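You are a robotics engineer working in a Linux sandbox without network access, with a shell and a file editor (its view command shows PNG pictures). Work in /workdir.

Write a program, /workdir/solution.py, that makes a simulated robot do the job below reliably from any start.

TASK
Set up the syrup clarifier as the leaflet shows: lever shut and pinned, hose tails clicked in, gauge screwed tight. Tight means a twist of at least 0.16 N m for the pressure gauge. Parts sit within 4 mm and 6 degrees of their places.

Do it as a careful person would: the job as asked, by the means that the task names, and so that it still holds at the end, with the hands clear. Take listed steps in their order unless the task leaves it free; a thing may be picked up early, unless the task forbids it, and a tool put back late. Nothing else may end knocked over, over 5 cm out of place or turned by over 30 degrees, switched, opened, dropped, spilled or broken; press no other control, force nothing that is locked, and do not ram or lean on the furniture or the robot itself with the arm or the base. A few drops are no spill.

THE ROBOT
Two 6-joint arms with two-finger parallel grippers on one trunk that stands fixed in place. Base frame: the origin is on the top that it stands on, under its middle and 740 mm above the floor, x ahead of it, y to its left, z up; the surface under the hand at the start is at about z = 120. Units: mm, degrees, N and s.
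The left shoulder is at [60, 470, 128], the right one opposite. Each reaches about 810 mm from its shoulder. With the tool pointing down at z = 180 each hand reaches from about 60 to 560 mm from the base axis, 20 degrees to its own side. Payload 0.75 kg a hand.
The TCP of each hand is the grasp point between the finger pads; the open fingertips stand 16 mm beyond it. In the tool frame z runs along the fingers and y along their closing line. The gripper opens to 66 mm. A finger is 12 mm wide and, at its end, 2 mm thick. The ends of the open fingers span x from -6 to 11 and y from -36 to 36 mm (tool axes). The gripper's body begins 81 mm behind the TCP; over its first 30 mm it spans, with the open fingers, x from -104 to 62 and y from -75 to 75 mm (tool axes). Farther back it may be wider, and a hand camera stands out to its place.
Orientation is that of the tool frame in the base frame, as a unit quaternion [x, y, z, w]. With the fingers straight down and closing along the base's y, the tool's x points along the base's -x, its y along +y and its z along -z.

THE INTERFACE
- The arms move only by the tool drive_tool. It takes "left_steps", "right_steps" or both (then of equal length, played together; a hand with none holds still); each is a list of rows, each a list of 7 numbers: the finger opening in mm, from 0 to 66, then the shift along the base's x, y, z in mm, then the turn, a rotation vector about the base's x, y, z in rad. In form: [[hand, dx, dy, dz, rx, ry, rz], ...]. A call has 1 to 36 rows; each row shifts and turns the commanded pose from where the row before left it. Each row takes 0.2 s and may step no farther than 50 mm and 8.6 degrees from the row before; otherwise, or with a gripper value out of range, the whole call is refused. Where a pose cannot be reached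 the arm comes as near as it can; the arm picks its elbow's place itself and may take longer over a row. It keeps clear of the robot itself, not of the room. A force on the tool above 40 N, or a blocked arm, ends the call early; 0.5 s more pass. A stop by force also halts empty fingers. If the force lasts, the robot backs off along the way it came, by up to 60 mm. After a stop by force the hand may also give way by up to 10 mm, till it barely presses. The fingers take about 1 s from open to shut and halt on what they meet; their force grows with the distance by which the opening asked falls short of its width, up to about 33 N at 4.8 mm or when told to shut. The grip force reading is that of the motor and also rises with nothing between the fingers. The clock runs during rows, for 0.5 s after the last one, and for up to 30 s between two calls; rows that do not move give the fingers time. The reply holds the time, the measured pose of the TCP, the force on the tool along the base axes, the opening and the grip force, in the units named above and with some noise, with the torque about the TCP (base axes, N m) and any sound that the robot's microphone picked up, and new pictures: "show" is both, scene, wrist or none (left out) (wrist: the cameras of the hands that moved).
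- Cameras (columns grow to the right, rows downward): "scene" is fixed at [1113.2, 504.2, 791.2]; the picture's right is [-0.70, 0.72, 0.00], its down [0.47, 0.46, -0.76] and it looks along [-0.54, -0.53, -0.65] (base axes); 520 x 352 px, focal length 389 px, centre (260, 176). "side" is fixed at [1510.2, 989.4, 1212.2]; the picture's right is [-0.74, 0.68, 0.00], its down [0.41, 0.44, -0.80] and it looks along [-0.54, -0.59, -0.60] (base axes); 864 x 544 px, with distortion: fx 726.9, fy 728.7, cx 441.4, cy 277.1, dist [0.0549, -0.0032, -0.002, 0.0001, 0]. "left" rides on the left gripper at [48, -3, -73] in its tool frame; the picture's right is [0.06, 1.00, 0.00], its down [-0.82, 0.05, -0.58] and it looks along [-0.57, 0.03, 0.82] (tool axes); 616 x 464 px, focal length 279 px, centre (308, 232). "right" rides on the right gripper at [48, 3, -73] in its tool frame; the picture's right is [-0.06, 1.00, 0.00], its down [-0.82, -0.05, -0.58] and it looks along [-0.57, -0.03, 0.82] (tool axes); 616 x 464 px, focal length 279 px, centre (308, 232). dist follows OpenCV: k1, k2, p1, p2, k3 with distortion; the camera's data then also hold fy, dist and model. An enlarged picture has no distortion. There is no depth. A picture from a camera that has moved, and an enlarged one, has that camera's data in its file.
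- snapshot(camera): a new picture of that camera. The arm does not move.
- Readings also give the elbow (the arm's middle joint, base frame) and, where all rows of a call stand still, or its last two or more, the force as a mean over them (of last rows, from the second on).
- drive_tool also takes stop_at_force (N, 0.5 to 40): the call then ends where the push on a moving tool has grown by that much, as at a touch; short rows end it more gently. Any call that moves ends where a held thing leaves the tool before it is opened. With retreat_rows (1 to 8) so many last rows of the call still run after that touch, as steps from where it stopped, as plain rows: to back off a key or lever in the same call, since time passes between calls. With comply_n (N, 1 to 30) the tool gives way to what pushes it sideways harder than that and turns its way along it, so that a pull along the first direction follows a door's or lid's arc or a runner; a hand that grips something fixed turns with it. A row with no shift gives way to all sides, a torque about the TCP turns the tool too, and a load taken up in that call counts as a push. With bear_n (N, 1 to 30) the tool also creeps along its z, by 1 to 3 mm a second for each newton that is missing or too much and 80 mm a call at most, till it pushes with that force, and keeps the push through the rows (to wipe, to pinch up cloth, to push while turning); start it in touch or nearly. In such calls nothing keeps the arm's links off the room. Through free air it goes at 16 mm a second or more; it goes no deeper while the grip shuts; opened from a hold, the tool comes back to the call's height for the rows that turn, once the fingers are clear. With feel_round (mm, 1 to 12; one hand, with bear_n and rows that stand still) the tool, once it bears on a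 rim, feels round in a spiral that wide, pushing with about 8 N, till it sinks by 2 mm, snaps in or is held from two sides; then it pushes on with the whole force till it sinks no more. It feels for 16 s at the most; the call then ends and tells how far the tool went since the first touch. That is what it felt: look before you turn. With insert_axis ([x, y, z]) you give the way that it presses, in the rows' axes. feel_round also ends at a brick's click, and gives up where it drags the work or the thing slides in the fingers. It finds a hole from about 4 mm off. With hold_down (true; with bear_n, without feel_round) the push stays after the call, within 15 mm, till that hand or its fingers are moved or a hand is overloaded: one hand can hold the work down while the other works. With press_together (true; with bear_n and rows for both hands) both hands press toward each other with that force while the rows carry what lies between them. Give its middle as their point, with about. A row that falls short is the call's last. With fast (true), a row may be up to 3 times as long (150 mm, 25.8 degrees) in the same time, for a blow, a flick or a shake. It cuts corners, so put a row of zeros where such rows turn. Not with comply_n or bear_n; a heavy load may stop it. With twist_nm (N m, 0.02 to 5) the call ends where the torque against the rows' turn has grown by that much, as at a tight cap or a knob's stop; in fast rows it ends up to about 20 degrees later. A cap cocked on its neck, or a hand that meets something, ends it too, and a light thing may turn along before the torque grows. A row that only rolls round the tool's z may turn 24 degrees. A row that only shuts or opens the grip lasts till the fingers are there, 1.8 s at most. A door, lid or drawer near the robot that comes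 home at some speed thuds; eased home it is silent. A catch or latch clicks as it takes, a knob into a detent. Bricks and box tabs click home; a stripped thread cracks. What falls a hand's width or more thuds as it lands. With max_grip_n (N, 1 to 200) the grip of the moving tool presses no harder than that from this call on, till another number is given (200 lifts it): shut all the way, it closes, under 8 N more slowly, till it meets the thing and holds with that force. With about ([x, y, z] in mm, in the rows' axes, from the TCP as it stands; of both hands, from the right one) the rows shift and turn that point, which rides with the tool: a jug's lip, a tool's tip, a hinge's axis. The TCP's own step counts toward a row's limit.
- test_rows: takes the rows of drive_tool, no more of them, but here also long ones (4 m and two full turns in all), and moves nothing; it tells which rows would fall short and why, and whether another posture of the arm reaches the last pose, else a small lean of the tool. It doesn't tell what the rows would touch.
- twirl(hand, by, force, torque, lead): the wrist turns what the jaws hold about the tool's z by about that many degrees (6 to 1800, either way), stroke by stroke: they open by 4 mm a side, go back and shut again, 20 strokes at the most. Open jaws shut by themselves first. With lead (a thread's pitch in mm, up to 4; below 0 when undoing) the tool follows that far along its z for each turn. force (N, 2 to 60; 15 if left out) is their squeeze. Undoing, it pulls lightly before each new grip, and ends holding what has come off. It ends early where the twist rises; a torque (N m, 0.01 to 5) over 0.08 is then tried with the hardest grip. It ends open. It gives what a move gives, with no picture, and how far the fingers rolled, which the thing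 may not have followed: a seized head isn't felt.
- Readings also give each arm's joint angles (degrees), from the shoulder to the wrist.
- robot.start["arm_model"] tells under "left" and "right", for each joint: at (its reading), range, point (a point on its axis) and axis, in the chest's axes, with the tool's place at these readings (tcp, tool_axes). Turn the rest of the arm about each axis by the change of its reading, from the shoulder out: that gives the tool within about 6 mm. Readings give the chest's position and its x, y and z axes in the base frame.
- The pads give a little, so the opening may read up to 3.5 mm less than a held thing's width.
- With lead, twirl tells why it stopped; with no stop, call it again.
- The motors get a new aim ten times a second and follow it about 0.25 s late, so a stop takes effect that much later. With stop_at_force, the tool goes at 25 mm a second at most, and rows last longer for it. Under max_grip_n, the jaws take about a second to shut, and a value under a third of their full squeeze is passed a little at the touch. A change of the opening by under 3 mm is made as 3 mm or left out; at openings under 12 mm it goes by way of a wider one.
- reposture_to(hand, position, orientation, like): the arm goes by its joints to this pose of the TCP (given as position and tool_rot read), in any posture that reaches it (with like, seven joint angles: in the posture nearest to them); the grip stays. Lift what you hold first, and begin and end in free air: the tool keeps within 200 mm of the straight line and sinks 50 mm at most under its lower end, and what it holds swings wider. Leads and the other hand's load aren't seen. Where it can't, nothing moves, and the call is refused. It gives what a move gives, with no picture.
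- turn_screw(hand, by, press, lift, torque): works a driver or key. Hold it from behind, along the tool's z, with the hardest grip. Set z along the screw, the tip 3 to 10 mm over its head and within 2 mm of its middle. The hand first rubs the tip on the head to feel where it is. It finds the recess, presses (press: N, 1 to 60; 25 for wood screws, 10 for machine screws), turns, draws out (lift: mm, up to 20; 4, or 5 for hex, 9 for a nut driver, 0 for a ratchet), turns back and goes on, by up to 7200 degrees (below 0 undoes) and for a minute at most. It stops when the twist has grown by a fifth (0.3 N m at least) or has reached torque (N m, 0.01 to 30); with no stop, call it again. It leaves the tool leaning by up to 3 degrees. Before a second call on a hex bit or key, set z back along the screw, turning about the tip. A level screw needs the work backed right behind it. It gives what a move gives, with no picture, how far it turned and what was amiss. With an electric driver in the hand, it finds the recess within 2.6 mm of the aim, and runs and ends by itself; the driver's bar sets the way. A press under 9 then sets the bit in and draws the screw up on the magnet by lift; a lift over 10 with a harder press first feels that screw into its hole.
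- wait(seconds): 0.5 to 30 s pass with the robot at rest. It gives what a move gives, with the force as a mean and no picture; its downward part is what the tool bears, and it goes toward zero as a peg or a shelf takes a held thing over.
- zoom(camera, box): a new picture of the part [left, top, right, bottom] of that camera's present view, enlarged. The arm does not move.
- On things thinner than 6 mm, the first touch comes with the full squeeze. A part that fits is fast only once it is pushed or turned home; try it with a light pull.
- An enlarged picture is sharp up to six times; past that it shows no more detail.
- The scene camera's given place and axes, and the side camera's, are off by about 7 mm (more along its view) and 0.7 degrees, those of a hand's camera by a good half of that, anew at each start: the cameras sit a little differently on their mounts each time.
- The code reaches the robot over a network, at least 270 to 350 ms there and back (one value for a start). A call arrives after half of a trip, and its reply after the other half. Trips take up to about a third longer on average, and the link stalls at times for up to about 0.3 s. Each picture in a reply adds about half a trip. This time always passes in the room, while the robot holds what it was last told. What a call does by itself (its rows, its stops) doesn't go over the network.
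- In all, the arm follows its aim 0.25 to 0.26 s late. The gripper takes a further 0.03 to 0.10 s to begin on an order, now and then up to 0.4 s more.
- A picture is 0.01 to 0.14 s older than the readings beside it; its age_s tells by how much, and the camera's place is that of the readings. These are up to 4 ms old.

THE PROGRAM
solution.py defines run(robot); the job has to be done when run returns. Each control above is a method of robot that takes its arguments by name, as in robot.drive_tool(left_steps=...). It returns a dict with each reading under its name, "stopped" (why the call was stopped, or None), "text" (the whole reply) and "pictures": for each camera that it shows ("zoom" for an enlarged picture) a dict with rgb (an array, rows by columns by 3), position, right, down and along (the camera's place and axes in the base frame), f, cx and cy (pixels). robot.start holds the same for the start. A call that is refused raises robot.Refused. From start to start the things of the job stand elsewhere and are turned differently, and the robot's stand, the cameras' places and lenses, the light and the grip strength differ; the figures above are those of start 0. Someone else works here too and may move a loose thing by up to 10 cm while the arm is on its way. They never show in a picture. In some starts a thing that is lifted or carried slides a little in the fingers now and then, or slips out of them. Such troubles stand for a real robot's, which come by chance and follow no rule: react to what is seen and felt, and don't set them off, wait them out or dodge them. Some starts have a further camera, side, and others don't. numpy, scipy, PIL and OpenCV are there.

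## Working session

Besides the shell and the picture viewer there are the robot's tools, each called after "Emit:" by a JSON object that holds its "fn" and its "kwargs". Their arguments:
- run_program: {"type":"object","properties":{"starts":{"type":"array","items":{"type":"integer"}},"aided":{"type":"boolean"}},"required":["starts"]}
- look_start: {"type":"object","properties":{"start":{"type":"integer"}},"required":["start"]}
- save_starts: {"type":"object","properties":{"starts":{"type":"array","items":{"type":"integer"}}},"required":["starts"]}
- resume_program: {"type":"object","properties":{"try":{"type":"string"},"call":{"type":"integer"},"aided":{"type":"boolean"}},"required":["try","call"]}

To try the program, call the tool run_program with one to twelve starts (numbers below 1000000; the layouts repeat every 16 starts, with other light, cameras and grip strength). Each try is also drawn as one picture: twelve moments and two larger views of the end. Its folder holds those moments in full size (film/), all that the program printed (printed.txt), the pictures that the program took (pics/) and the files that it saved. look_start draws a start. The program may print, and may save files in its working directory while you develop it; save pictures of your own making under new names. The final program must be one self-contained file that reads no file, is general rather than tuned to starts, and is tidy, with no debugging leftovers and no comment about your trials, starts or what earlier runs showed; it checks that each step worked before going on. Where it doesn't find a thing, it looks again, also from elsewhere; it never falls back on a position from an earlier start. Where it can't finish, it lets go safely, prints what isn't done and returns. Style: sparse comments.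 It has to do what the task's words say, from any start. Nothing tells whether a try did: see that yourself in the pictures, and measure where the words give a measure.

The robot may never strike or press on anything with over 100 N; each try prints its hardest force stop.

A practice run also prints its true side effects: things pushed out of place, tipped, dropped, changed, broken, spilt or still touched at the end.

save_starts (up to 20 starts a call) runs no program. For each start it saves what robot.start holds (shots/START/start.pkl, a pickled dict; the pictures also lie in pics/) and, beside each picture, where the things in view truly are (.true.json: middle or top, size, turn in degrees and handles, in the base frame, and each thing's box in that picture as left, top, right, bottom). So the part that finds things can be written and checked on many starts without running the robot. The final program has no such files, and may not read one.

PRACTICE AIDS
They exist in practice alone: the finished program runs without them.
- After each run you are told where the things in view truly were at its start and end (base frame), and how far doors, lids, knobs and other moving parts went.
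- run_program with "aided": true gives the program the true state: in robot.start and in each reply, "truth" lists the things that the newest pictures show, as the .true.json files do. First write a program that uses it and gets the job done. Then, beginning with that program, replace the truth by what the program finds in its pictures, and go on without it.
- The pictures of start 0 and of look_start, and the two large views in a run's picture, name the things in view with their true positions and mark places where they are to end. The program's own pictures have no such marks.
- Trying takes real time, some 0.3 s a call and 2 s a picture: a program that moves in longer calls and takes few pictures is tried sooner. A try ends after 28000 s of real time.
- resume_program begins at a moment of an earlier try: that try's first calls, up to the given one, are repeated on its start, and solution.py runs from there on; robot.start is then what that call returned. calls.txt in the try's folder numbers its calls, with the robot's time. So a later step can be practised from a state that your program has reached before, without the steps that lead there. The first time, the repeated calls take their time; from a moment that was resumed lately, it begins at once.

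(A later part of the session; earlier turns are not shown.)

```bash
cd /workdir; cat shots/1/pics/000_side.true.json | head -c 2500; echo; python3 -c "
import json,glob,pickle
import numpy as np
for s in range(16):
    th={}
    for f in sorted(glob.glob(f'shots/{s}/pics/*.true.json')):
        for t in json.load(open(f))['things']:
            k=(t['name'],tuple(t.get('centre',())))
            th[k]=t
    d=pickle.load(open(f'shots/{s}/start.pkl','rb'))
    P=d['pictures']
    print('START',s,d['left_position'],d['right_position'],d['chest position'],d['chest axes'][0], P['scene']['position'], P['scene']['f'], P['left']['f'], P['right']['f'], list(P), d['arm_model']['left']['point'][1])
    for k,t in sorted(th.items()):
        if 'battery' in k[0]: continue
        print('   ',s,{a:b for a,b in t.items() if a not in('box','foot_top_z')})
" > notes_starts.txt;  grep START notes_starts.txt; grep syrup notes_starts.txt; grep 'end plate' notes_starts.txt; grep 'drip' notes_starts.txt; grep 'gauge' notes_starts.txt; grep 'pin' notes_starts.txt
```

```text
{"time_s": 0.0, "things": [{"name": "syrup clarifier", "centre": [536.0, 46.0, 71.0], "size": [238.0, 175.0, 142.0], "yaw": 168.0, "tilt": 0, "foot_top_z": [0.0, 142.0], "box": [475, 238, 598, 371]}, {"name": "filter pad", "centre": [536.0, -158.0, 80.0], "size": [4.0, 140.0, 122.0], "yaw": 86.0, "tilt": 0, "foot_top_z": [19.0, 141.0], "box": [439, 302, 478, 369]}, {"name": "hollow frame", "centre": [525.0, -325.0, 80.0], "size": [16.0, 140.0, 122.0], "yaw": 86.0, "tilt": 0, "foot_top_z": [19.0, 141.0], "box": [361, 332, 403, 405]}, {"name": "filter pad", "centre": [534.0, -191.0, 80.0], "size": [4.0, 140.0, 122.0], "yaw": 86.0, "tilt": 0, "foot_top_z": [19.0, 141.0], "box": [424, 308, 463, 375]}, {"name": "ribbed plate",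 "centre": [523.0, -359.0, 80.0], "size": [10.0, 140.0, 122.0], "yaw": 86.0, "tilt": 0, "foot_top_z": [19.0, 141.0], "box": [347, 339, 386, 412]}, {"name": "filter pad", "centre": [532.0, -225.0, 80.0], "size": [4.0, 140.0, 122.0], "yaw": 86.0, "tilt": 0, "foot_top_z": [19.0, 141.0], "box": [410, 314, 448, 383]}, {"name": "hollow frame", "centre": [527.0, -292.0, 80.0], "size": [16.0, 140.0, 122.0], "yaw": 86.0, "tilt": 0, "foot_top_z": [19.0, 141.0], "box": [377, 326, 419, 397]}, {"name": "filter pad", "centre": [530.0, -258.0, 80.0], "size": [4.0, 140.0, 122.0], "yaw": 86.0, "tilt": 0, "foot_top_z": [19.0, 141.0], "box": [395, 321, 432, 389]}, {"name": "end plate", "centre": [521.0, -392.0, 80.0], "size": [14.0, 140.0, 122.0], "yaw": 86.0, "tilt": 0, "foot_top_z": [19.0, 141.0], "box": [329, 346, 369, 419]}, {"name": "drip pan", "centre": [537.0, 241.0, 31.0], "size": [67.0, 153.0, 40.0], "yaw": -79.0, "tilt": 0, "foot_top_z": [11.0, 51.0], "box": [568, 249, 640, 305]}, {"name": "lock pin", "centre": [682.0, 353.0, 12.0], "size": [16.0, 16.0, 42.0], "yaw": 33.0, "tilt": 102, "foot_top_z": [-2.0, 25.0], "box": [680, 291, 694, 308]}, {"name": "hose tail", "centre": [596.0, 349.0, 53.0], "size": [19.0, 19.0, 46.0], "yaw": 92.0, "tilt": 0, "foot_top_z": [30.0, 76.0], "box": [654, 255, 664, 270]}, {"name": "hose tail", "centre": [546.0, 347.0, 53.0], "size": [19.0, 19.0, 46.0], "yaw": 92.0, "tilt": 0, "foot_top_z": [30.0, 76.0], "box": [637, 243, 647, 258]}, {"name": "pressure gauge", "centre": [486.0, 345.0, 65.0], "size": [42.0, 20.0, 63.0], "yaw": 92.0, "tilt": 0, "foot_top_z": [33.0, 96.0], "box": [615, 221, 634, 244]}, {"name": "lamp battery", "centre": [320.0, -720.0, 141.0], "size": [40.0, 52.0, 42.0], "yaw": 94.0, "tilt": 0, "foot_top
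START 0 [327.4, 132.5, 266.3] [328.8, -715.8, 255.6] [0.0, -0.1, 128.0] [1.0, 0.0004, 0.0] [1113.2  504.2  791.2] 389.2 279.2 279.2 ['scene', 'right', 'left', 'side'] [60.0, 470.0, 0.0]
START 1 [330.0, 125.2, 267.1] [265.0, -641.2, 284.5] [0.1, -0.0, 128.2] [1.0, 0.0004, 0.0] [ 773.1  815.6 1156.7] 476.9 279.2 279.2 ['scene', 'right', 'left', 'side'] [60.0, 470.0, 0.0]
START 2 [320.1, 148.4, 267.3] [330.1, -123.5, 267.0] [0.1, -0.1, 127.9] [1.0, 0.0004, 0.0] [ 839.3 -507.1  870.3] 401.4 279.2 279.2 ['scene', 'right', 'left', 'side'] [60.0, 470.0, 0.0]
START 3 [364.3, 669.4, 255.8] [279.4, -760.2, 258.1] [0.1, -0.2, 128.0] [1.0, 0.0, 0.0] [1351.9  314.4 1088.9] 383.4 279.2 279.2 ['scene', 'right', 'left', 'side'] [60.0, 470.0, 0.0]
START 4 [347.5, 692.6, 259.7] [301.5, -742.3, 258.4] [-0.1, -0.1, 127.9] [1.0, 0.0004, 0.0] [1306.4 1069.5 1026.7] 483.6 279.2 279.2 ['scene', 'right', 'left', 'side'] [60.0, 470.0, 0.0]
START 5 [260.0, 125.9, 295.2] [332.6, -117.0, 265.6] [-0.1, 0.0, 128.1] [1.0, 0.0, 0.0] [1175.1  904.3 1437.1] 483.6 279.2 279.2 ['scene', 'right', 'left', 'side'] [60.0, 470.0, 0.0]
START 6 [321.8, 144.8, 267.3] [327.1, -131.4, 267.2] [-0.1, 0.1, 128.1] [1.0, 0.0004, 0.0] [ 977.2  499.6 1206.8] 483.6 279.2 279.2 ['scene', 'right', 'left', 'side'] [60.0, 470.0, 0.0]
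START 7 [341.7, 88.2, 265.9] [305.0, -739.5, 257.8] [0.1, 0.1, 127.9] [1.0, 0.0004, 0.0] [1415.3  629.7  945.4] 483.6 279.2 279.2 ['scene', 'right', 'left', 'side'] [60.0, 470.0, 0.0]
START 8 [337.5, 102.0, 266.9] [305.8, -738.5, 256.5] [0.1, 0.1, 127.9] [1.0, 0.0, 0.0] [1140.3 -848.2  851.6] 395.2 279.2 279.2 ['scene', 'right', 'left', 'side'] [60.0, 470.0, 0.0]
START 9 [326.2, 133.6, 266.7] [326.6, -717.6, 259.8] [0.1, 0.2, 128.1] [1.0, 0.0004, 0.0] [1012.4 -763.9  927.8] 483.6 279.2 279.2 ['scene', 'right', 'left', 'side'] [60.0, 470.0, 0.0]
START 10 [335.0, 111.4, 267.2] [317.5, -727.3, 258.1] [-0.1, -0.1, 128.1] [1.0, 0.0004, 0.0] [1013.   461.1  913.6] 381.8 279.2 279.2 ['scene', 'right', 'left', 'side'] [60.0, 470.0, 0.0]
START 11 [337.1, 104.6, 266.6] [320.3, -725.1, 259.2] [0.1, -0.1, 128.0] [1.0, 0.0004, 0.0] [  756.2 -1034.1   790.1] 476.4 279.2 279.2 ['scene', 'right', 'left', 'side'] [60.0, 470.0, 0.0]
START 12 [321.2, 146.2, 266.4] [340.7, -701.6, 257.3] [0.2, -0.1, 128.1] [1.0, 0.0, 0.0] [1208.   397.4  823.1] 459.8 279.2 279.2 ['scene', 'right', 'left', 'side'] [60.0, 470.0, 0.0]
START 13 [322.6, 143.6, 266.2] [346.9, -694.0, 254.4] [-0.1, -0.0, 127.9] [1.0, 0.0004, 0.0] [1468.3  700.6  882.1] 483.6 279.2 279.2 ['scene', 'right', 'left', 'side'] [60.0, 470.0, 0.0]
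START 14 [340.1, 93.2, 266.4] [315.8, -729.2, 259.0] [0.0, 0.1, 127.9] [1.0, 0.0, 0.0] [1109.6  876.2  885.2] 483.6 279.2 279.2 ['scene', 'right', 'left', 'side'] [60.0, 470.0, 0.0]
START 15 [279.3, 72.1, 266.6] [306.6, -737.7, 257.1] [0.1, -0.1, 128.0] [1.0, 0.0004, 0.0] [ 952.9  342.7 1033.7] 323.7 279.2 279.2 ['scene', 'right', 'left', 'side'] [60.0, 470.0, 0.0]
    0 {'name': 'syrup clarifier', 'centre': [540.0, 5.0, 71.0], 'size': [238.0, 175.0, 142.0], 'yaw': 90.0, 'tilt': 0}
    1 {'name': 'syrup clarifier', 'centre': [536.0, 46.0, 71.0], 'size': [238.0, 175.0, 142.0], 'yaw': 168.0, 'tilt': 0}
    2 {'name': 'syrup clarifier', 'centre': [497.0, 32.0, 71.0], 'size': [238.0, 175.0, 142.0], 'yaw': -19.0, 'tilt': 0}
    3 {'name': 'syrup clarifier', 'centre': [540.0, -102.0, 71.0], 'size': [238.0, 175.0, 142.0], 'yaw': 85.0, 'tilt': 0}
    4 {'name': 'syrup clarifier', 'centre': [513.0, -52.0, 71.0], 'size': [238.0, 175.0, 142.0], 'yaw': 94.0, 'tilt': 0}
    5 {'name': 'syrup clarifier', 'centre': [468.0, 3.0, 71.0], 'size': [238.0, 175.0, 142.0], 'yaw': 89.0, 'tilt': 0}
    6 {'name': 'syrup clarifier', 'centre': [455.0, 23.0, 71.0], 'size': [238.0, 175.0, 142.0], 'yaw': 68.0, 'tilt': 0}
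    7 {'name': 'syrup clarifier', 'centre': [517.0, -41.0, 71.0], 'size': [238.0, 175.0, 142.0], 'yaw': 87.0, 'tilt': 0}
    8 {'name': 'syrup clarifier', 'centre': [491.0, -41.0, 71.0], 'size': [238.0, 175.0, 142.0], 'yaw': -93.0, 'tilt': 0}
    9 {'name': 'syrup clarifier', 'centre': [534.0, -22.0, 71.0], 'size': [238.0, 175.0, 142.0], 'yaw': -3.0, 'tilt': 0}
    10 {'name': 'syrup clarifier', 'centre': [528.0, 4.0, 71.0], 'size': [238.0, 175.0, 142.0], 'yaw': 166.0, 'tilt': 0}
    11 {'name': 'syrup clarifier', 'centre': [518.0, -18.0, 71.0], 'size': [238.0, 175.0, 142.0], 'yaw': -172.0, 'tilt': 0}
    12 {'name': 'syrup clarifier', 'centre': [527.0, 21.0, 71.0], 'size': [238.0, 175.0, 142.0], 'yaw': 76.0, 'tilt': 0}
    13 {'name': 'syrup clarifier', 'centre': [541.0, 54.0, 71.0], 'size': [238.0, 175.0, 142.0], 'yaw': 93.0, 'tilt': 0}
    14 {'name': 'syrup clarifier', 'centre': [461.0, -36.0, 71.0], 'size': [238.0, 175.0, 142.0], 'yaw': 103.0, 'tilt': 0}
    15 {'name': 'syrup clarifier', 'centre': [557.0, -43.0, 71.0], 'size': [238.0, 175.0, 142.0], 'yaw': 24.0, 'tilt': 0}
    0 {'name': 'end plate', 'centre': [560.0, -411.0, 80.0], 'size': [14.0, 140.0, 122.0], 'yaw': 90.0, 'tilt': 0}
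    1 {'name': 'end plate', 'centre': [521.0, -392.0, 80.0], 'size': [14.0, 140.0, 122.0], 'yaw': 86.0, 'tilt': 0}
    2 {'name': 'end plate', 'centre': [496.0, -402.0, 80.0], 'size': [14.0, 140.0, 122.0], 'yaw': 98.0, 'tilt': 0}
    3 {'name': 'end plate', 'centre': [560.0, -511.0, 80.0], 'size': [14.0, 140.0, 122.0], 'yaw': 90.0, 'tilt': 0}
    4 {'name': 'end plate', 'centre': [563.0, -466.0, 80.0], 'size': [14.0, 140.0, 122.0], 'yaw': 96.0, 'tilt': 0}
    5 {'name': 'end plate', 'centre': [491.0, -415.0, 80.0], 'size': [14.0, 140.0, 122.0], 'yaw': 87.0, 'tilt': 0}
    6 {'name': 'end plate', 'centre': [499.0, -416.0, 80.0], 'size': [14.0, 140.0, 122.0], 'yaw': 91.0, 'tilt': 0}
    7 {'name': 'end plate', 'centre': [539.0, -465.0, 80.0], 'size': [14.0, 140.0, 122.0], 'yaw': 86.0, 'tilt': 0}
    8 {'name': 'end plate', 'centre': [567.0, -464.0, 80.0], 'size': [14.0, 140.0, 122.0], 'yaw': 97.0, 'tilt': 0}
    9 {'name': 'end plate', 'centre': [537.0, -406.0, 80.0], 'size': [14.0, 140.0, 122.0], 'yaw': 90.0, 'tilt': 0}
    10 {'name': 'end plate', 'centre': [525.0, -454.0, 80.0], 'size': [14.0, 140.0, 122.0], 'yaw': 93.0, 'tilt': 0}
    11 {'name': 'end plate', 'centre': [527.0, -421.0, 80.0], 'size': [14.0, 140.0, 122.0], 'yaw': 86.0, 'tilt': 0}
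    12 {'name': 'end plate', 'centre': [551.0, -415.0, 80.0], 'size': [14.0, 140.0, 122.0], 'yaw': 94.0, 'tilt': 0}
    13 {'name': 'end plate', 'centre': [511.0, -364.0, 80.0], 'size': [14.0, 140.0, 122.0], 'yaw': 86.0, 'tilt': 0}
    14 {'name': 'end plate', 'centre': [510.0, -461.0, 80.0], 'size': [14.0, 140.0, 122.0], 'yaw': 90.0, 'tilt': 0}
    15 {'name': 'end plate', 'centre': [547.0, -461.0, 80.0], 'size': [14.0, 140.0, 122.0], 'yaw': 93.0, 'tilt': 0}
    0 {'name': 'drip pan', 'centre': [501.0, 220.0, 31.0], 'size': [67.0, 153.0, 40.0], 'yaw': 44.0, 'tilt': 0}
    1 {'name': 'drip pan', 'centre': [537.0, 241.0, 31.0], 'size': [67.0, 153.0, 40.0], 'yaw': -79.0, 'tilt': 0}
    2 {'name': 'drip pan', 'centre': [459.0, 250.0, 31.0], 'size': [67.0, 153.0, 40.0], 'yaw': -81.0, 'tilt': 0}
    3 {'name': 'drip pan', 'centre': [650.0, 107.0, 31.0], 'size': [67.0, 153.0, 40.0], 'yaw': 69.0, 'tilt': 8}
    4 {'name': 'drip pan', 'centre': [506.0, 162.0, 31.0], 'size': [67.0, 153.0, 40.0], 'yaw': -123.0, 'tilt': 0}
    5 {'name': 'drip pan', 'centre': [559.0, 229.0, 30.0], 'size': [67.0, 153.0, 40.0], 'yaw': 72.0, 'tilt': 7}
    6 {'name': 'drip pan', 'centre': [451.0, 277.0, 31.0], 'size': [67.0, 153.0, 40.0], 'yaw': -89.0, 'tilt': 0}
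    7 {'name': 'drip pan', 'centre': [539.0, 157.0, 29.0], 'size': [67.0, 153.0, 40.0], 'yaw': -88.0, 'tilt': 17}
    8 {'name': 'drip pan', 'centre': [638.0, 139.0, 29.0], 'size': [67.0, 153.0, 40.0], 'yaw': -93.0, 'tilt': 15}
    9 {'name': 'drip pan', 'centre': [500.0, 199.0, 31.0], 'size': [67.0, 153.0, 40.0], 'yaw': -123.0, 'tilt': 0}
    10 {'name': 'drip pan', 'centre': [545.0, 211.0, 31.0], 'size': [67.0, 153.0, 40.0], 'yaw': 79.0, 'tilt': 0}
    11 {'name': 'drip pan', 'centre': [607.0, 174.0, 29.0], 'size': [67.0, 153.0, 40.0], 'yaw': 91.0, 'tilt': 14}
    12 {'name': 'drip pan', 'centre': [514.0, 300.0, 31.0], 'size': [67.0, 153.0, 40.0], 'yaw': 87.0, 'tilt': 0}
    13 {'name': 'drip pan', 'centre': [604.0, 236.0, 29.0], 'size': [67.0, 153.0, 40.0], 'yaw': -96.0, 'tilt': 11}
    14 {'name': 'drip pan', 'centre': [505.0, 250.0, 31.0], 'size': [67.0, 153.0, 40.0], 'yaw': 86.0, 'tilt': 0}
    15 {'name': 'drip pan', 'centre': [645.0, 151.0, 30.0], 'size': [67.0, 153.0, 40.0], 'yaw': -85.0, 'tilt': 19}
    0 {'name': 'pressure gauge', 'centre': [495.0, 361.0, 65.0], 'size': [42.0, 20.0, 63.0], 'yaw': 75.0, 'tilt': 0}
    1 {'name': 'pressure gauge', 'centre': [486.0, 345.0, 65.0], 'size': [42.0, 20.0, 63.0], 'yaw': 92.0, 'tilt': 0}
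    2 {'name': 'pressure gauge', 'centre': [409.0, 339.0, 65.0], 'size': [42.0, 20.0, 63.0], 'yaw': 86.0, 'tilt': 0}
    3 {'name': 'pressure gauge', 'centre': [473.0, 258.0, 65.0], 'size': [42.0, 20.0, 63.0], 'yaw': 85.0, 'tilt': 0}
    4 {'name': 'pressure gauge', 'centre': [485.0, 295.0, 65.0], 'size': [42.0, 20.0, 63.0], 'yaw': 90.0, 'tilt': 0}
    5 {'name': 'pressure gauge', 'centre': [372.0, 379.0, 65.0], 'size': [42.0, 20.0, 63.0], 'yaw': 87.0, 'tilt': 0}
    6 {'name': 'pressure gauge', 'centre': [435.0, 345.0, 65.0], 'size': [42.0, 20.0, 63.0], 'yaw': 90.0, 'tilt': 0}
    7 {'name': 'pressure gauge', 'centre': [431.0, 308.0, 65.0], 'size': [42.0, 20.0, 63.0], 'yaw': 92.0, 'tilt': 0}
    8 {'name': 'pressure gauge', 'centre': [485.0, 295.0, 65.0], 'size': [42.0, 20.0, 63.0], 'yaw': 90.0, 'tilt': 0}
    9 {'name': 'pressure gauge', 'centre': [458.0, 343.0, 65.0], 'size': [42.0, 20.0, 63.0], 'yaw': 90.0, 'tilt': 0}
    10 {'name': 'pressure gauge', 'centre': [488.0, 319.0, 65.0], 'size': [42.0, 20.0, 63.0], 'yaw': 79.0, 'tilt': 0}
    11 {'name': 'pressure gauge', 'centre': [483.0, 339.0, 65.0], 'size': [42.0, 20.0, 63.0], 'yaw': 86.0, 'tilt': 0}
    12 {'name': 'pressure gauge', 'centre': [444.0, 399.0, 65.0], 'size': [42.0, 20.0, 63.0], 'yaw': 87.0, 'tilt': 0}
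    13 {'name': 'pressure gauge', 'centre': [447.0, 383.0, 65.0], 'size': [42.0, 20.0, 63.0], 'yaw': 94.0, 'tilt': 0}
    14 {'name': 'pressure gauge', 'centre': [435.0, 350.0, 65.0], 'size': [42.0, 20.0, 63.0], 'yaw': 86.0, 'tilt': 0}
    15 {'name': 'pressure gauge', 'centre': [446.0, 288.0, 65.0], 'size': [42.0, 20.0, 63.0], 'yaw': 95.0, 'tilt': 0}
    0 {'name': 'lock pin', 'centre': [622.0, 363.0, 19.0], 'size': [16.0, 16.0, 42.0], 'yaw': -98.0, 'tilt': 90}
    1 {'name': 'lock pin', 'centre': [682.0, 353.0, 12.0], 'size': [16.0, 16.0, 42.0], 'yaw': 33.0, 'tilt': 102}
    2 {'name': 'lock pin', 'centre': [591.0, 286.0, 14.0], 'size': [16.0, 16.0, 42.0], 'yaw': 81.0, 'tilt': 111}
    3 {'name': 'lock pin', 'centre': [525.0, 139.0, 19.0], 'size': [16.0, 16.0, 42.0], 'yaw': 118.0, 'tilt': 90}
    4 {'name': 'lock pin', 'centre': [637.0, 345.0, 21.0], 'size': [16.0, 16.0, 42.0], 'yaw': -139.0, 'tilt': 0}
    5 {'name': 'lock pin', 'centre': [386.0, 269.0, 19.0], 'size': [16.0, 16.0, 42.0], 'yaw': 163.0, 'tilt': 90}
    6 {'name': 'lock pin', 'centre': [545.0, 190.0, 21.0], 'size': [16.0, 16.0, 42.0], 'yaw': -4.0, 'tilt': 0}
    7 {'name': 'lock pin', 'centre': [468.0, 377.0, 8.0], 'size': [16.0, 16.0, 42.0], 'yaw': -82.0, 'tilt': 90}
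    8 {'name': 'lock pin', 'centre': [672.0, 348.0, 21.0], 'size': [16.0, 16.0, 42.0], 'yaw': -37.0, 'tilt': 0}
    9 {'name': 'lock pin', 'centre': [646.0, 310.0, 21.0], 'size': [16.0, 16.0, 42.0], 'yaw': -103.0, 'tilt': 0}
    10 {'name': 'lock pin', 'centre': [516.0, 358.0, 19.0], 'size': [16.0, 16.0, 42.0], 'yaw': 27.0, 'tilt': 90}
    11 {'name': 'lock pin', 'centre': [445.0, 342.0, 21.0], 'size': [16.0, 16.0, 42.0], 'yaw': -86.0, 'tilt': 0}
    12 {'name': 'lock pin', 'centre': [595.0, 235.0, 21.0], 'size': [16.0, 16.0, 42.0], 'yaw': -143.0, 'tilt': 0}
    13 {'name': 'lock pin', 'centre': [645.0, 345.0, 8.0], 'size': [16.0, 16.0, 42.0], 'yaw': 170.0, 'tilt': 90}
    14 {'name': 'lock pin', 'centre': [449.0, 199.0, 21.0], 'size': [16.0, 16.0, 42.0], 'yaw': -105.0, 'tilt': 0}
    15 {'name': 'lock pin', 'centre': [502.0, 323.0, 19.0], 'size': [16.0, 16.0, 42.0], 'yaw': 114.0, 'tilt': 90}
```

```bash
cd /workdir; python3 -c "
from PIL import Image
W=Image.new('RGB',(864*2,544*2))
for i,s in enumerate([3,4,8,9]):
    W.paste(Image.open(f'shots/{s}/pics/000_side.png'),((i%2)*864,(i//2)*544))
W.save('pics/some_side.png')
"
```

```text
(no output)
```

View /workdir/pics/some_side.png

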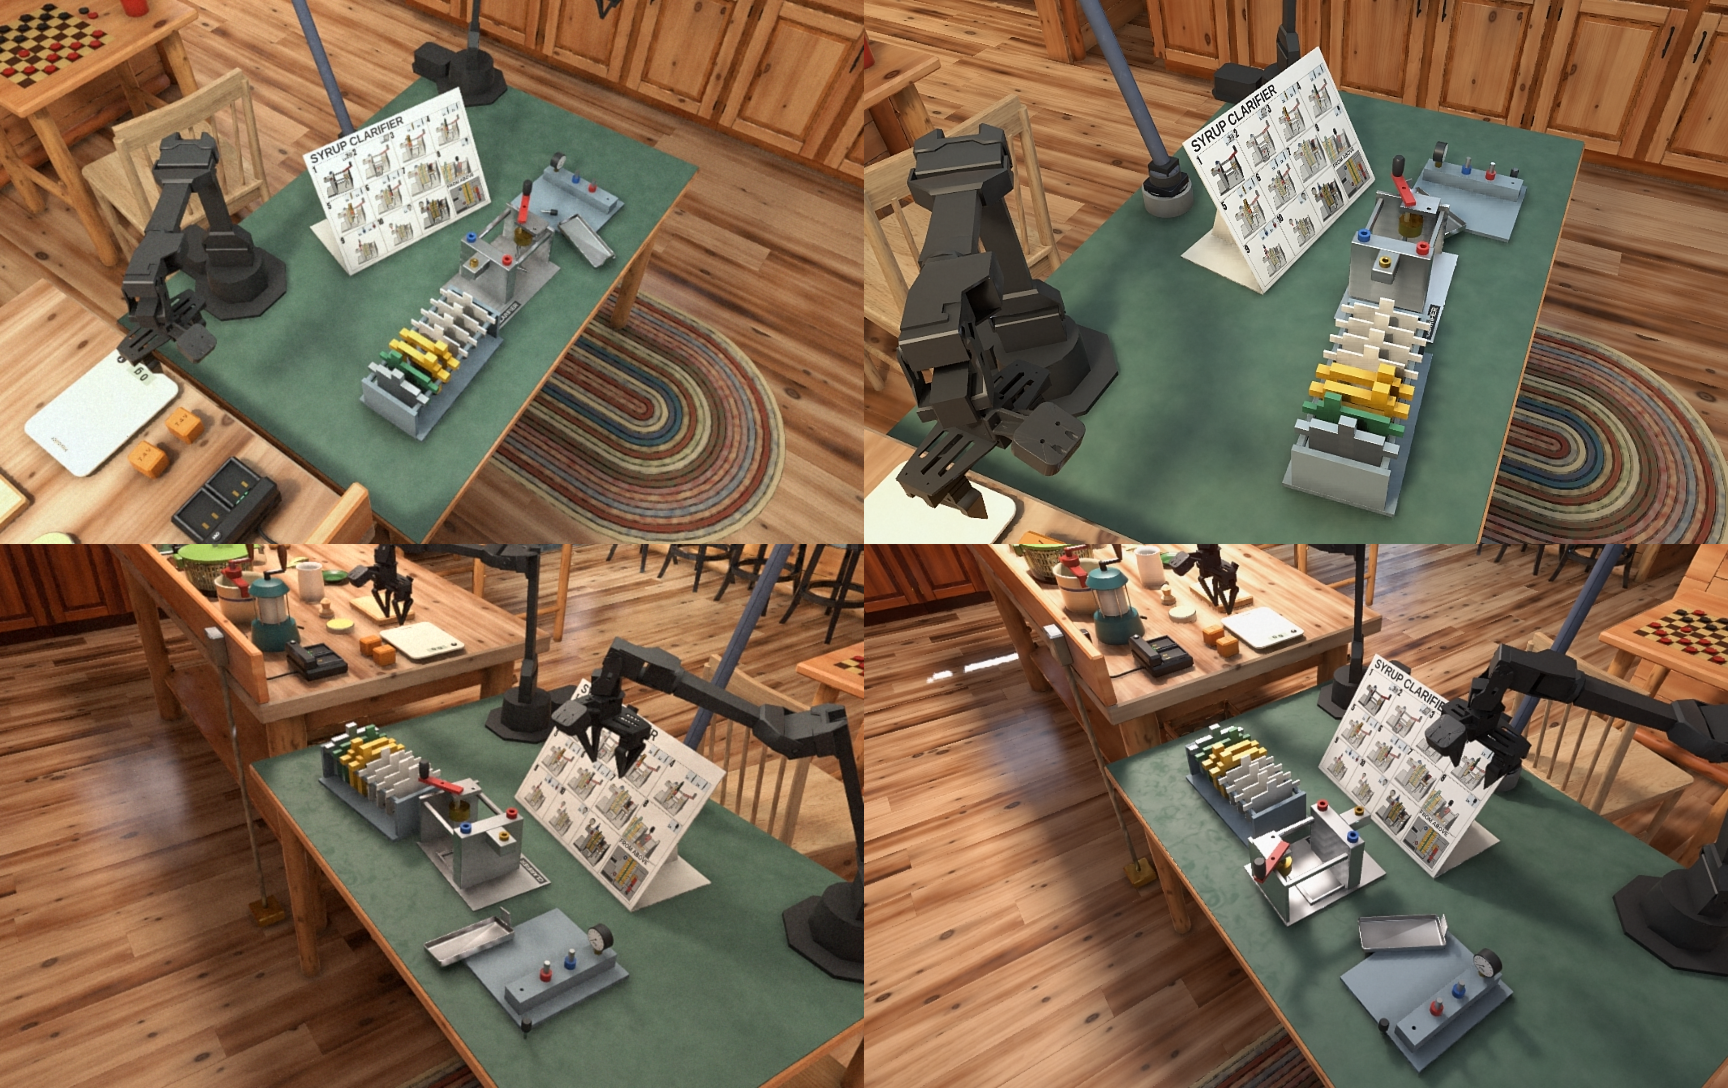

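```bash
cd /workdir; cat > solution.py <<'EOF'
import os, sys, time
def run(robot):
    print(os.getcwd(), os.listdir('.'), sys.version)
    try:
        print(os.listdir('/workdir'))
    except Exception as e:
        print(e)
    print([a for a in dir(robot) if not a.startswith('_')])
    for box in ([1745-1560, 75, 1880-1560, 200],):
        r = robot.zoom(camera='scene', box=box)
        print(r['text'], {k:(v if k!='rgb' else v.shape) for k,v in r['pictures']['zoom'].items()})
    for box in ([300,85,495,280],):
        r = robot.zoom(camera='side', box=box)
        print(r['text'], {k:(v if k!='rgb' else v.shape) for k,v in r['pictures']['zoom'].items()})
EOF
```

```text
(no output)
```

Emit:
{"fn": "run_program", "kwargs": {"starts": [3], "aided": true}}

```text
start 3: the program ran to its end; ended at 1 s after 2 calls; force stops 0; side effects: none; picture: runs/002_start3/film.png
truly, at the start (base frame, mm): syrup clarifier middle [540.0, -102.0, 71.0], turned 85.0 degrees; filter pad middle [560.0, -277.0, 80.0], turned 90.0 degrees; hollow frame middle [560.0, -444.0, 80.0], turned 90.0 degrees; filter pad middle [560.0, -310.0, 80.0], turned 90.0 degrees; ribbed plate middle [560.0, -478.0, 80.0], turned 90.0 degrees; filter pad middle [560.0, -344.0, 80.0], turned 90.0 degrees; hollow frame middle [560.0, -411.0, 80.0], turned 90.0 degrees; filter pad middle [560.0, -377.0, 80.0], turned 90.0 degrees; end plate middle [560.0, -511.0, 80.0], turned 90.0 degrees; drip pan middle [650.0, 107.0, 31.0], turned 69.0 degrees; lock pin middle [525.0, 139.0, 19.0], turned 118.0 degrees; hose tail middle [582.0, 248.0, 53.0], turned 85.0 degrees; hose tail middle [532.0, 253.0, 53.0], turned 85.0 degrees; pressure gauge middle [473.0, 258.0, 65.0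], turned 85.0 degrees; lamp battery middle [320.0, -820.0, 141.0], turned 94.0 degrees; lamp battery middle [320.0, -900.0, 141.0], turned 97.0 degrees
truly, at the end (base frame, mm): syrup clarifier middle [540.0, -102.0, 71.0], turned 85.0 degrees; filter pad middle [560.0, -277.0, 80.0], turned 90.0 degrees; hollow frame middle [560.0, -444.0, 80.0], turned 90.0 degrees; filter pad middle [560.0, -310.0, 80.0], turned 90.0 degrees; ribbed plate middle [560.0, -478.0, 80.0], turned 90.0 degrees; filter pad middle [560.0, -344.0, 80.0], turned 90.0 degrees; hollow frame middle [560.0, -411.0, 80.0], turned 90.0 degrees; filter pad middle [560.0, -377.0, 80.0], turned 90.0 degrees; end plate middle [560.0, -511.0, 80.0], turned 90.0 degrees; drip pan middle [650.0, 107.0, 31.0], turned 69.0 degrees; lock pin middle [525.0, 139.0, 19.0], turned 118.0 degrees; hose tail middle [582.0, 248.0, 53.0], turned 85.0 degrees; hose tail middle [532.0, 253.0, 53.0], turned 85.0 degrees; pressure gauge middle [473.0, 258.0, 65.0], turned 85.0 degrees; lamp battery middle [320.0, -820.0, 141.0], turned 94.0 degrees; lamp battery middle [320.0, -900.0, 141.0], turned 97.0 degrees
/workdir/runs/002_start3 ['.link', 'solution.py', 'printed.txt', 'pics'] 3.13.15 (main, Aug  5 2026, 12:25:43) [GCC 15.3.0]
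['notes_starts.txt', 'shots', 'solution.py', 'pics', 'start0', 'runs']
['Refused', 'start']
2.82 times; it has an f, cx and cy of its own {'position': array([1351.9,  314.4, 1088.9]), 'right': array([-0.3025,  0.9532,  0.    ]), 'down': array([ 0.6731,  0.2136, -0.708 ]), 'along': array([-0.6748, -0.2141, -0.7062]), 'f': 1079.7, 'cx': 281.1, 'cy': 284.4, 'age_s': 0.026, 'rgb': (352, 520, 3)}
2.81 times; it has an f, cx and cy of its own {'position': array([ 1047.4, -1053.2,  1325.4]), 'right': array([0.8056, 0.5925, 0.    ]), 'down': array([ 0.4619, -0.628 , -0.6264]), 'along': array([-0.3711,  0.5046, -0.7795]), 'f': 2043.6, 'cx': 555.0, 'cy': 535.7, 'age_s': 0.036, 'rgb': (544, 864, 3)}
```

```bash
cd /workdir; ls -R runs/002_start3 | head -50; cat runs/002_start3/calls.txt
```

```text
runs/002_start3:
calls.txt
film
film.png
pics
printed.txt
solution.py

runs/002_start3/film:
00_0s.png
01_0s.png
02_0s.png
03_0s.png
04_0s.png
05_0s.png
06_1s.png
07_1s.png
08_1s.png
09_1s.png
10_1s.png
11_1s.png

runs/002_start3/pics:
000_left.json
000_left.png
000_right.json
000_right.png
000_scene.json
000_scene.png
000_side.json
000_side.png
001_zoom.json
001_zoom.png
002_zoom.json
002_zoom.png
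1 0.2 s zoom
2 0.7 s zoom
```

View /workdir/runs/002_start3/pics/001_zoom.png

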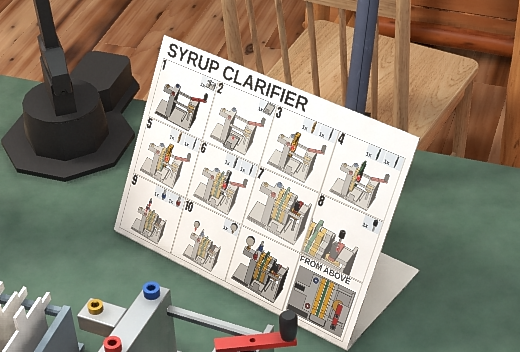

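View /workdir/runs/002_start3/pics/002_zoom.png

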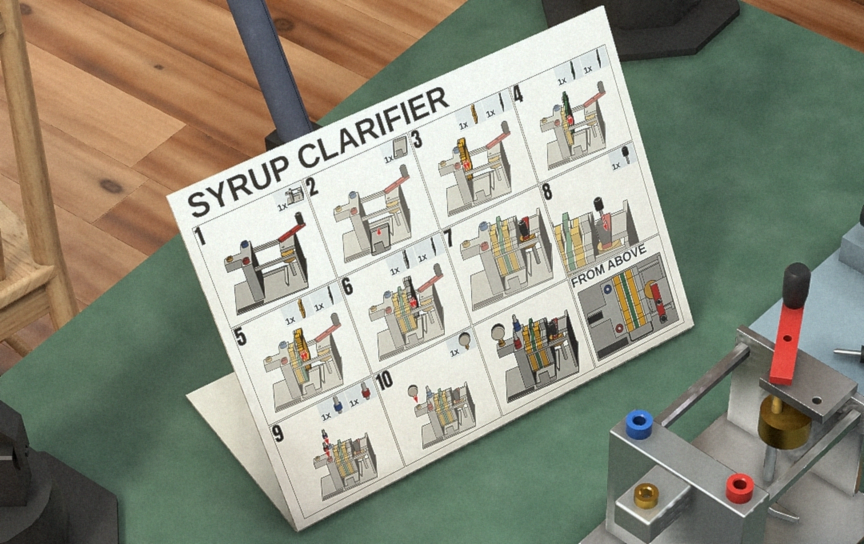

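View /workdir/runs/002_start3/film.png

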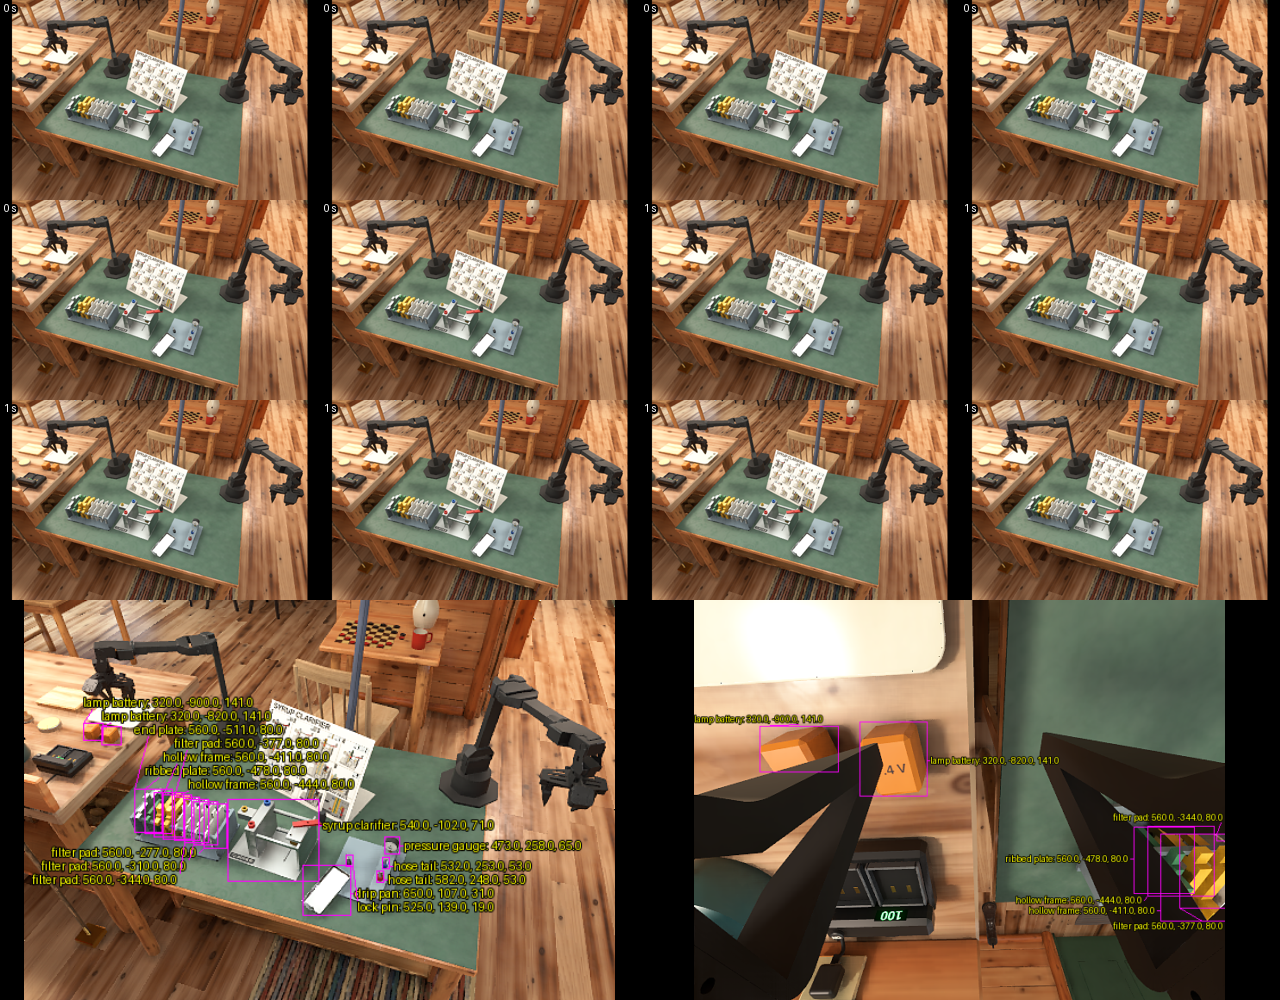

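```bash
mkdir -p /workdir/dev; cd /workdir; cat > dev/ex.py <<'EOF'
import numpy as np, pickle, time
from scipy.spatial.transform import Rotation as Rot
def Rz(d): return Rot.from_euler('z',d,degrees=True).as_matrix()
def Ry(d): return Rot.from_euler('y',d,degrees=True).as_matrix()
def Rx(d): return Rot.from_euler('x',d,degrees=True).as_matrix()
DOWN=np.diag([-1.,1,-1])
class A:
    def __init__(s,robot):
        s.r=robot; s.last=robot.start; s.w={'left':66,'right':66}; s.log=[]
        s.cmd={h:s.pose(h) for h in s.w}
    def pose(s,h):
        return np.array(s.last[h+'_position']),Rot.from_quat(s.last[h+'_tool_rot']).as_matrix()
    def upd(s,r):
        d=dict(s.last); d.update(r); s.last=d; return r
    def show(s,h,tag=''):
        p,R=s.pose(h); pc,Rc=s.cmd[h]
        print(tag,h,'t',s.last['t'],p,'err',(p-pc).round(1),np.degrees(Rot.from_matrix(R@Rc.T).as_rotvec()).round(1),'F',s.last[h+'_ft_force'],s.last[h+'_moment'],'w',s.last[h+'_width'],s.last[h+'_finger_force'],'q',s.last[h+'_joint angles'],s.last['stopped'])
    def go(s,h,p=None,R=None,w=None,step=35,ang=7,hold=0,**k):
        p0,R0=s.cmd[h]
        p=p0 if p is None else np.array(p,float); R=R0 if R is None else R
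        if w is not None: s.w[h]=w
        rv=Rot.from_matrix(R@R0.T).as_rotvec()
        n=max(1,int(np.ceil(max(np.linalg.norm(p-p0)/step,np.degrees(np.linalg.norm(rv))/ang))))
        rows=[[s.w[h],*((p-p0)/n),*(rv/n)]]*n+[[s.w[h],0,0,0,0,0,0]]*hold
        rows=[[float(x) for x in r] for r in rows]
        while rows:
            r=s.upd(s.r.drive_tool(**{h+'_steps':rows[:36]},**k)); rows=rows[36:]
            if r['stopped']: break
        s.cmd[h]=(p,R); s.show(h)
        return r
    def snap(s,c): return s.r.snapshot(camera=c)
    def zoom(s,c,b): return s.r.zoom(camera=c,box=[float(x) for x in b])
def proj(pic,P):
    d=np.array(P,float)-pic['position']
    z=d@pic['along']
    return np.stack([pic['cx']+pic['f']*(d@pic['right'])/z,pic['cy']+pic['f']*(d@pic['down'])/z],-1)
EOF
cat > solution.py <<'EOF'
import sys; sys.path.insert(0,'/workdir/dev')
from ex import *
def run(robot):
    a=A(robot)
    r=a.go('left',[400,400,330],DOWN); print(r['text'])
    a.go('left',[450,200,330],Rz(-120)@DOWN)
    a.go('left',[400,-50,300],Rz(-179)@DOWN)
    a.snap('left')
    a.go('left',[400,-50,270],Ry(20)@Rz(-179)@DOWN)
    r=a.snap('left'); print(r['text'], r.keys())
    a.snap('scene')
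EOF
```

```text
(no output)
```

Emit:
{"fn": "run_program", "kwargs": {"starts": [3]}}

```text
start 3: the program ran to its end; ended at 10 s after 7 calls; force stops 0; side effects: none; picture: runs/003_start3/film.png
truly, at the start (base frame, mm): syrup clarifier middle [540.0, -102.0, 71.0], turned 85.0 degrees; filter pad middle [560.0, -277.0, 80.0], turned 90.0 degrees; hollow frame middle [560.0, -444.0, 80.0], turned 90.0 degrees; filter pad middle [560.0, -310.0, 80.0], turned 90.0 degrees; ribbed plate middle [560.0, -478.0, 80.0], turned 90.0 degrees; filter pad middle [560.0, -344.0, 80.0], turned 90.0 degrees; hollow frame middle [560.0, -411.0, 80.0], turned 90.0 degrees; filter pad middle [560.0, -377.0, 80.0], turned 90.0 degrees; end plate middle [560.0, -511.0, 80.0], turned 90.0 degrees; drip pan middle [650.0, 107.0, 31.0], turned 69.0 degrees; lock pin middle [525.0, 139.0, 19.0], turned 118.0 degrees; hose tail middle [582.0, 248.0, 53.0], turned 85.0 degrees; hose tail middle [532.0, 253.0, 53.0], turned 85.0 degrees; pressure gauge middle [473.0, 258.0, 65.0], turned 85.0 degrees; lamp battery middle [320.0, -820.0, 141.0], turned 94.0 degrees; lamp battery middle [320.0, -900.0, 141.0], turned 97.0 degrees
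truly, at the end (base frame, mm): syrup clarifier middle [540.0, -102.0, 71.0], turned 85.0 degrees; filter pad middle [560.0, -277.0, 80.0], turned 90.0 degrees; hollow frame middle [560.0, -444.0, 80.0], turned 90.0 degrees; filter pad middle [560.0, -310.0, 80.0], turned 90.0 degrees; ribbed plate middle [560.0, -478.0, 80.0], turned 90.0 degrees; filter pad middle [560.0, -344.0, 80.0], turned 90.0 degrees; hollow frame middle [560.0, -411.0, 80.0], turned 90.0 degrees; filter pad middle [560.0, -377.0, 80.0], turned 90.0 degrees; end plate middle [560.0, -511.0, 80.0], turned 90.0 degrees; drip pan middle [650.0, 107.0, 31.0], turned 69.0 degrees; lock pin middle [525.0, 139.0, 19.0], turned 118.0 degrees; hose tail middle [582.0, 248.0, 53.0], turned 85.0 degrees; hose tail middle [532.0, 253.0, 53.0], turned 85.0 degrees; pressure gauge middle [473.0, 258.0, 65.0], turned 85.0 degrees; lamp battery middle [320.0, -820.0, 141.0], turned 94.0 degrees; lamp battery middle [320.0, -900.0, 141.0], turned 97.0 degrees
 left t 2.5 [399.6 401.3 331.5] err [-0.4  1.3  1.5] [0.5 0.1 0. ] F [-4.7, 2.1, -3.0] [-0.07, -0.05, -0.02] w 66.0 0.1 q [11.7, 1.2, 0.0, 68.4, -0.5, 110.6, 11.5] None
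t: 2.5
left_position: [399.6, 401.3, 331.5]
left_tool_rot: [0.0, 1.0, 0.004, -0.001]
left_ft_force: [-4.7, 2.1, -3.0]
left_moment: [-0.07, -0.05, -0.02]
left_width: 66.0
left_finger_force: 0.1
left_joint angles: [11.7, 1.2, 0.0, 68.4, -0.5, 110.6, 11.5]
left_elbow: [125.0, 457.2, 427.0]
right_position: [279.4, -760.2, 258.1]
right_tool_rot: [0.002, 1.0, 0.011, -0.01]
right_ft_force: [0.2, -0.1, 1.2]
right_moment: [0.03, 0.03, -0.02]
right_width: 66.0
right_finger_force: 0.1
right_joint angles: [-52.9, 2.3, 0.0, 81.5, -0.1, 97.9, -52.7]
right_elbow: [103.0, -527.0, 425.0]
left joints allow a turn about the tool's z of: [180.0, -160.0]
chest position: [0.1, -0.2, 128.0]
chest axes: [[1.0, 0.0, 0.0], [0.0, 1.0, 0.0], [0.0, 0.0, 1.0]]
 left t 6.6 [442.2 233.2 328.4] err [-7.8 33.2 -1.6] [-0.4  0.5 19.3] F [-6.0, 3.3, -3.6] [0.04, 0.0, 0.02] w 66.0 0.1 q [31.5, 30.9, 0.0, 23.8, 0.7, 125.4, -68.8] None
 left t 7.7 [438.9 223.6 326.6] err [ 38.9 273.6  26.6] [-0.4  0.6 75.9] F [-4.8, 3.1, -2.9] [0.05, 0.12, 0.01] w 66.0 0.2 q [32.8, 31.2, 0.0, 23.7, 0.8, 125.0, -69.9] None
 left t 9.3 [438.7 221.7 323.7] err [ 38.7 271.7  53.7] [ 13.5 -15.6  74.6] F [-4.6, 3.2, -3.4] [-0.02, -0.14, 0.01] w 66.0 0.1 q [32.8, 32.6, 0.0, 21.8, 1.4, 126.4, -70.0] None
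taken dict_keys(['stopped', 'text', 'taken', 'pictures'])
```

```bash
cd /workdir; python3 -c "
import pickle,numpy as np
for s in range(16):
    d=pickle.load(open(f'shots/{s}/start.pkl','rb'))
    P=d['pictures']['side']
    print(s,P['position'],P['f'],round(np.linalg.norm(P['position']-[500,0,50])),P['dist'], P['rgb'].shape, d['pictures']['scene']['rgb'].shape)
"
cat > solution.py <<'EOF'
import sys; sys.path.insert(0,'/workdir/dev')
from ex import *
def run(robot):
    a=A(robot)
    for x,y in ((355,170),(435,140),(365,235),(445,195)):
        a.zoom('side',[x-72,y-45,x+72,y+45])
    for x,y in ((520,220),(490,290),(580,190),(585,240),(450,320),(410,380)):
        a.zoom('side',[x-72,y-45,x+72,y+45])
EOF
```

```text
0 [1510.2  989.4 1212.2] 726.9 1830 [ 0.0549 -0.0032 -0.002   0.0001  0.    ] (544, 864, 3) (352, 520, 3)
1 [1313.4 -729.2 1157.4] 726.9 1556 [ 0.0549 -0.0032 -0.002   0.0001  0.    ] (544, 864, 3) (352, 520, 3)
2 [897.  504.5 793.5] 573.5 982 [ 0.0549 -0.0032 -0.002   0.0001  0.    ] (544, 864, 3) (352, 520, 3)
3 [ 1047.4 -1053.2  1325.4] 726.9 1742 [ 0.0549 -0.0032 -0.002   0.0001  0.    ] (544, 864, 3) (352, 520, 3)
4 [  727.2 -1006.5   905.5] 726.9 1340 [ 0.0549 -0.0032 -0.002   0.0001  0.    ] (544, 864, 3) (352, 520, 3)
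5 [885.5 489.2 883.7] 631.2 1041 [ 0.0549 -0.0032 -0.002   0.0001  0.    ] (544, 864, 3) (352, 520, 3)
6 [1403.8  984.5 1102.8] 726.9 1701 [ 0.0549 -0.0032 -0.002   0.0001  0.    ] (544, 864, 3) (352, 520, 3)
7 [1981.9 1145.3 1417.8] 726.9 2319 [ 0.0549 -0.0032 -0.002   0.0001  0.    ] (544, 864, 3) (352, 520, 3)
8 [1164.1  892.2  927.3] 726.9 1417 [ 0.0549 -0.0032 -0.002   0.0001  0.    ] (544, 864, 3) (352, 520, 3)
9 [958.5 531.9 846.1] 524.6 1062 [ 0.0549 -0.0032 -0.002   0.0001  0.    ] (544, 864, 3) (352, 520, 3)
10 [1400.5  997.8 1287.3] 726.9 1827 [ 0.0549 -0.0032 -0.002   0.0001  0.    ] (544, 864, 3) (352, 520, 3)
11 [ 1270.4 -1193.1  1524.8] 726.9 2047 [ 0.0549 -0.0032 -0.002   0.0001  0.    ] (544, 864, 3) (352, 520, 3)
12 [  878.3 -1229.2  1026.6] 726.9 1615 [ 0.0549 -0.0032 -0.002   0.0001  0.    ] (544, 864, 3) (352, 520, 3)
13 [1191.2 1230.  1191.3] 726.9 1815 [ 0.0549 -0.0032 -0.002   0.0001  0.    ] (544, 864, 3) (352, 520, 3)
14 [ 812.   343.6 1056.2] 578.4 1108 [ 0.0549 -0.0032 -0.002   0.0001  0.    ] (544, 864, 3) (352, 520, 3)
15 [1236.5 -654.5  896.2] 595.1 1299 [ 0.0549 -0.0032 -0.002   0.0001  0.    ] (544, 864, 3) (352, 520, 3)
```

Emit:
{"fn": "run_program", "kwargs": {"starts": [3]}}

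```text
start 3: the program ran to its end; ended at 5 s after 10 calls; force stops 0; side effects: none; picture: runs/004_start3/film.png
truly, at the start (base frame, mm): syrup clarifier middle [540.0, -102.0, 71.0], turned 85.0 degrees; filter pad middle [560.0, -277.0, 80.0], turned 90.0 degrees; hollow frame middle [560.0, -444.0, 80.0], turned 90.0 degrees; filter pad middle [560.0, -310.0, 80.0], turned 90.0 degrees; ribbed plate middle [560.0, -478.0, 80.0], turned 90.0 degrees; filter pad middle [560.0, -344.0, 80.0], turned 90.0 degrees; hollow frame middle [560.0, -411.0, 80.0], turned 90.0 degrees; filter pad middle [560.0, -377.0, 80.0], turned 90.0 degrees; end plate middle [560.0, -511.0, 80.0], turned 90.0 degrees; drip pan middle [650.0, 107.0, 31.0], turned 69.0 degrees; lock pin middle [525.0, 139.0, 19.0], turned 118.0 degrees; hose tail middle [582.0, 248.0, 53.0], turned 85.0 degrees; hose tail middle [532.0, 253.0, 53.0], turned 85.0 degrees; pressure gauge middle [473.0, 258.0, 65.0], turned 85.0 degrees; lamp battery middle [320.0, -820.0, 141.0], turned 94.0 degrees; lamp battery middle [320.0, -900.0, 141.0], turned 97.0 degrees
truly, at the end (base frame, mm): syrup clarifier middle [540.0, -102.0, 71.0], turned 85.0 degrees; filter pad middle [560.0, -277.0, 80.0], turned 90.0 degrees; hollow frame middle [560.0, -444.0, 80.0], turned 90.0 degrees; filter pad middle [560.0, -310.0, 80.0], turned 90.0 degrees; ribbed plate middle [560.0, -478.0, 80.0], turned 90.0 degrees; filter pad middle [560.0, -344.0, 80.0], turned 90.0 degrees; hollow frame middle [560.0, -411.0, 80.0], turned 90.0 degrees; filter pad middle [560.0, -377.0, 80.0], turned 90.0 degrees; end plate middle [560.0, -511.0, 80.0], turned 90.0 degrees; drip pan middle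 [650.0, 107.0, 31.0], turned 69.0 degrees; lock pin middle [525.0, 139.0, 19.0], turned 118.0 degrees; hose tail middle [582.0, 248.0, 53.0], turned 85.0 degrees; hose tail middle [532.0, 253.0, 53.0], turned 85.0 degrees; pressure gauge middle [473.0, 258.0, 65.0], turned 85.0 degrees; lamp battery middle [320.0, -820.0, 141.0], turned 94.0 degrees; lamp battery middle [320.0, -900.0, 141.0], turned 97.0 degrees
```

```bash
cd /workdir; cat > dev/mont.py <<'EOF'
import sys
from PIL import Image
def mont(files,out,cols=2,scale=1.0):
    ims=[Image.open(f).convert('RGB') if isinstance(f,str) else Image.fromarray(f) for f in files]
    ims=[i.resize((int(i.width*scale),int(i.height*scale)),Image.LANCZOS) for i in ims] if scale!=1 else ims
    w=max(i.width for i in ims);h=max(i.height for i in ims)
    W=Image.new('RGB',(w*cols,h*((len(ims)+cols-1)//cols)))
    for k,i in enumerate(ims): W.paste(i,((k%cols)*w,(k//cols)*h))
    W.save(out)
if __name__=='__main__':
    mont(sys.argv[4:],sys.argv[1],int(sys.argv[2]),float(sys.argv[3]))
EOF
python3 dev/mont.py pics/m.png 2 1 runs/004_start3/pics/00[1-4]_zoom.png;  python3 dev/mont.py pics/m2.png 2 1 runs/004_start3/pics/00[5-9]_zoom.png runs/004_start3/pics/010_zoom.png
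```

```text
(no output)
```

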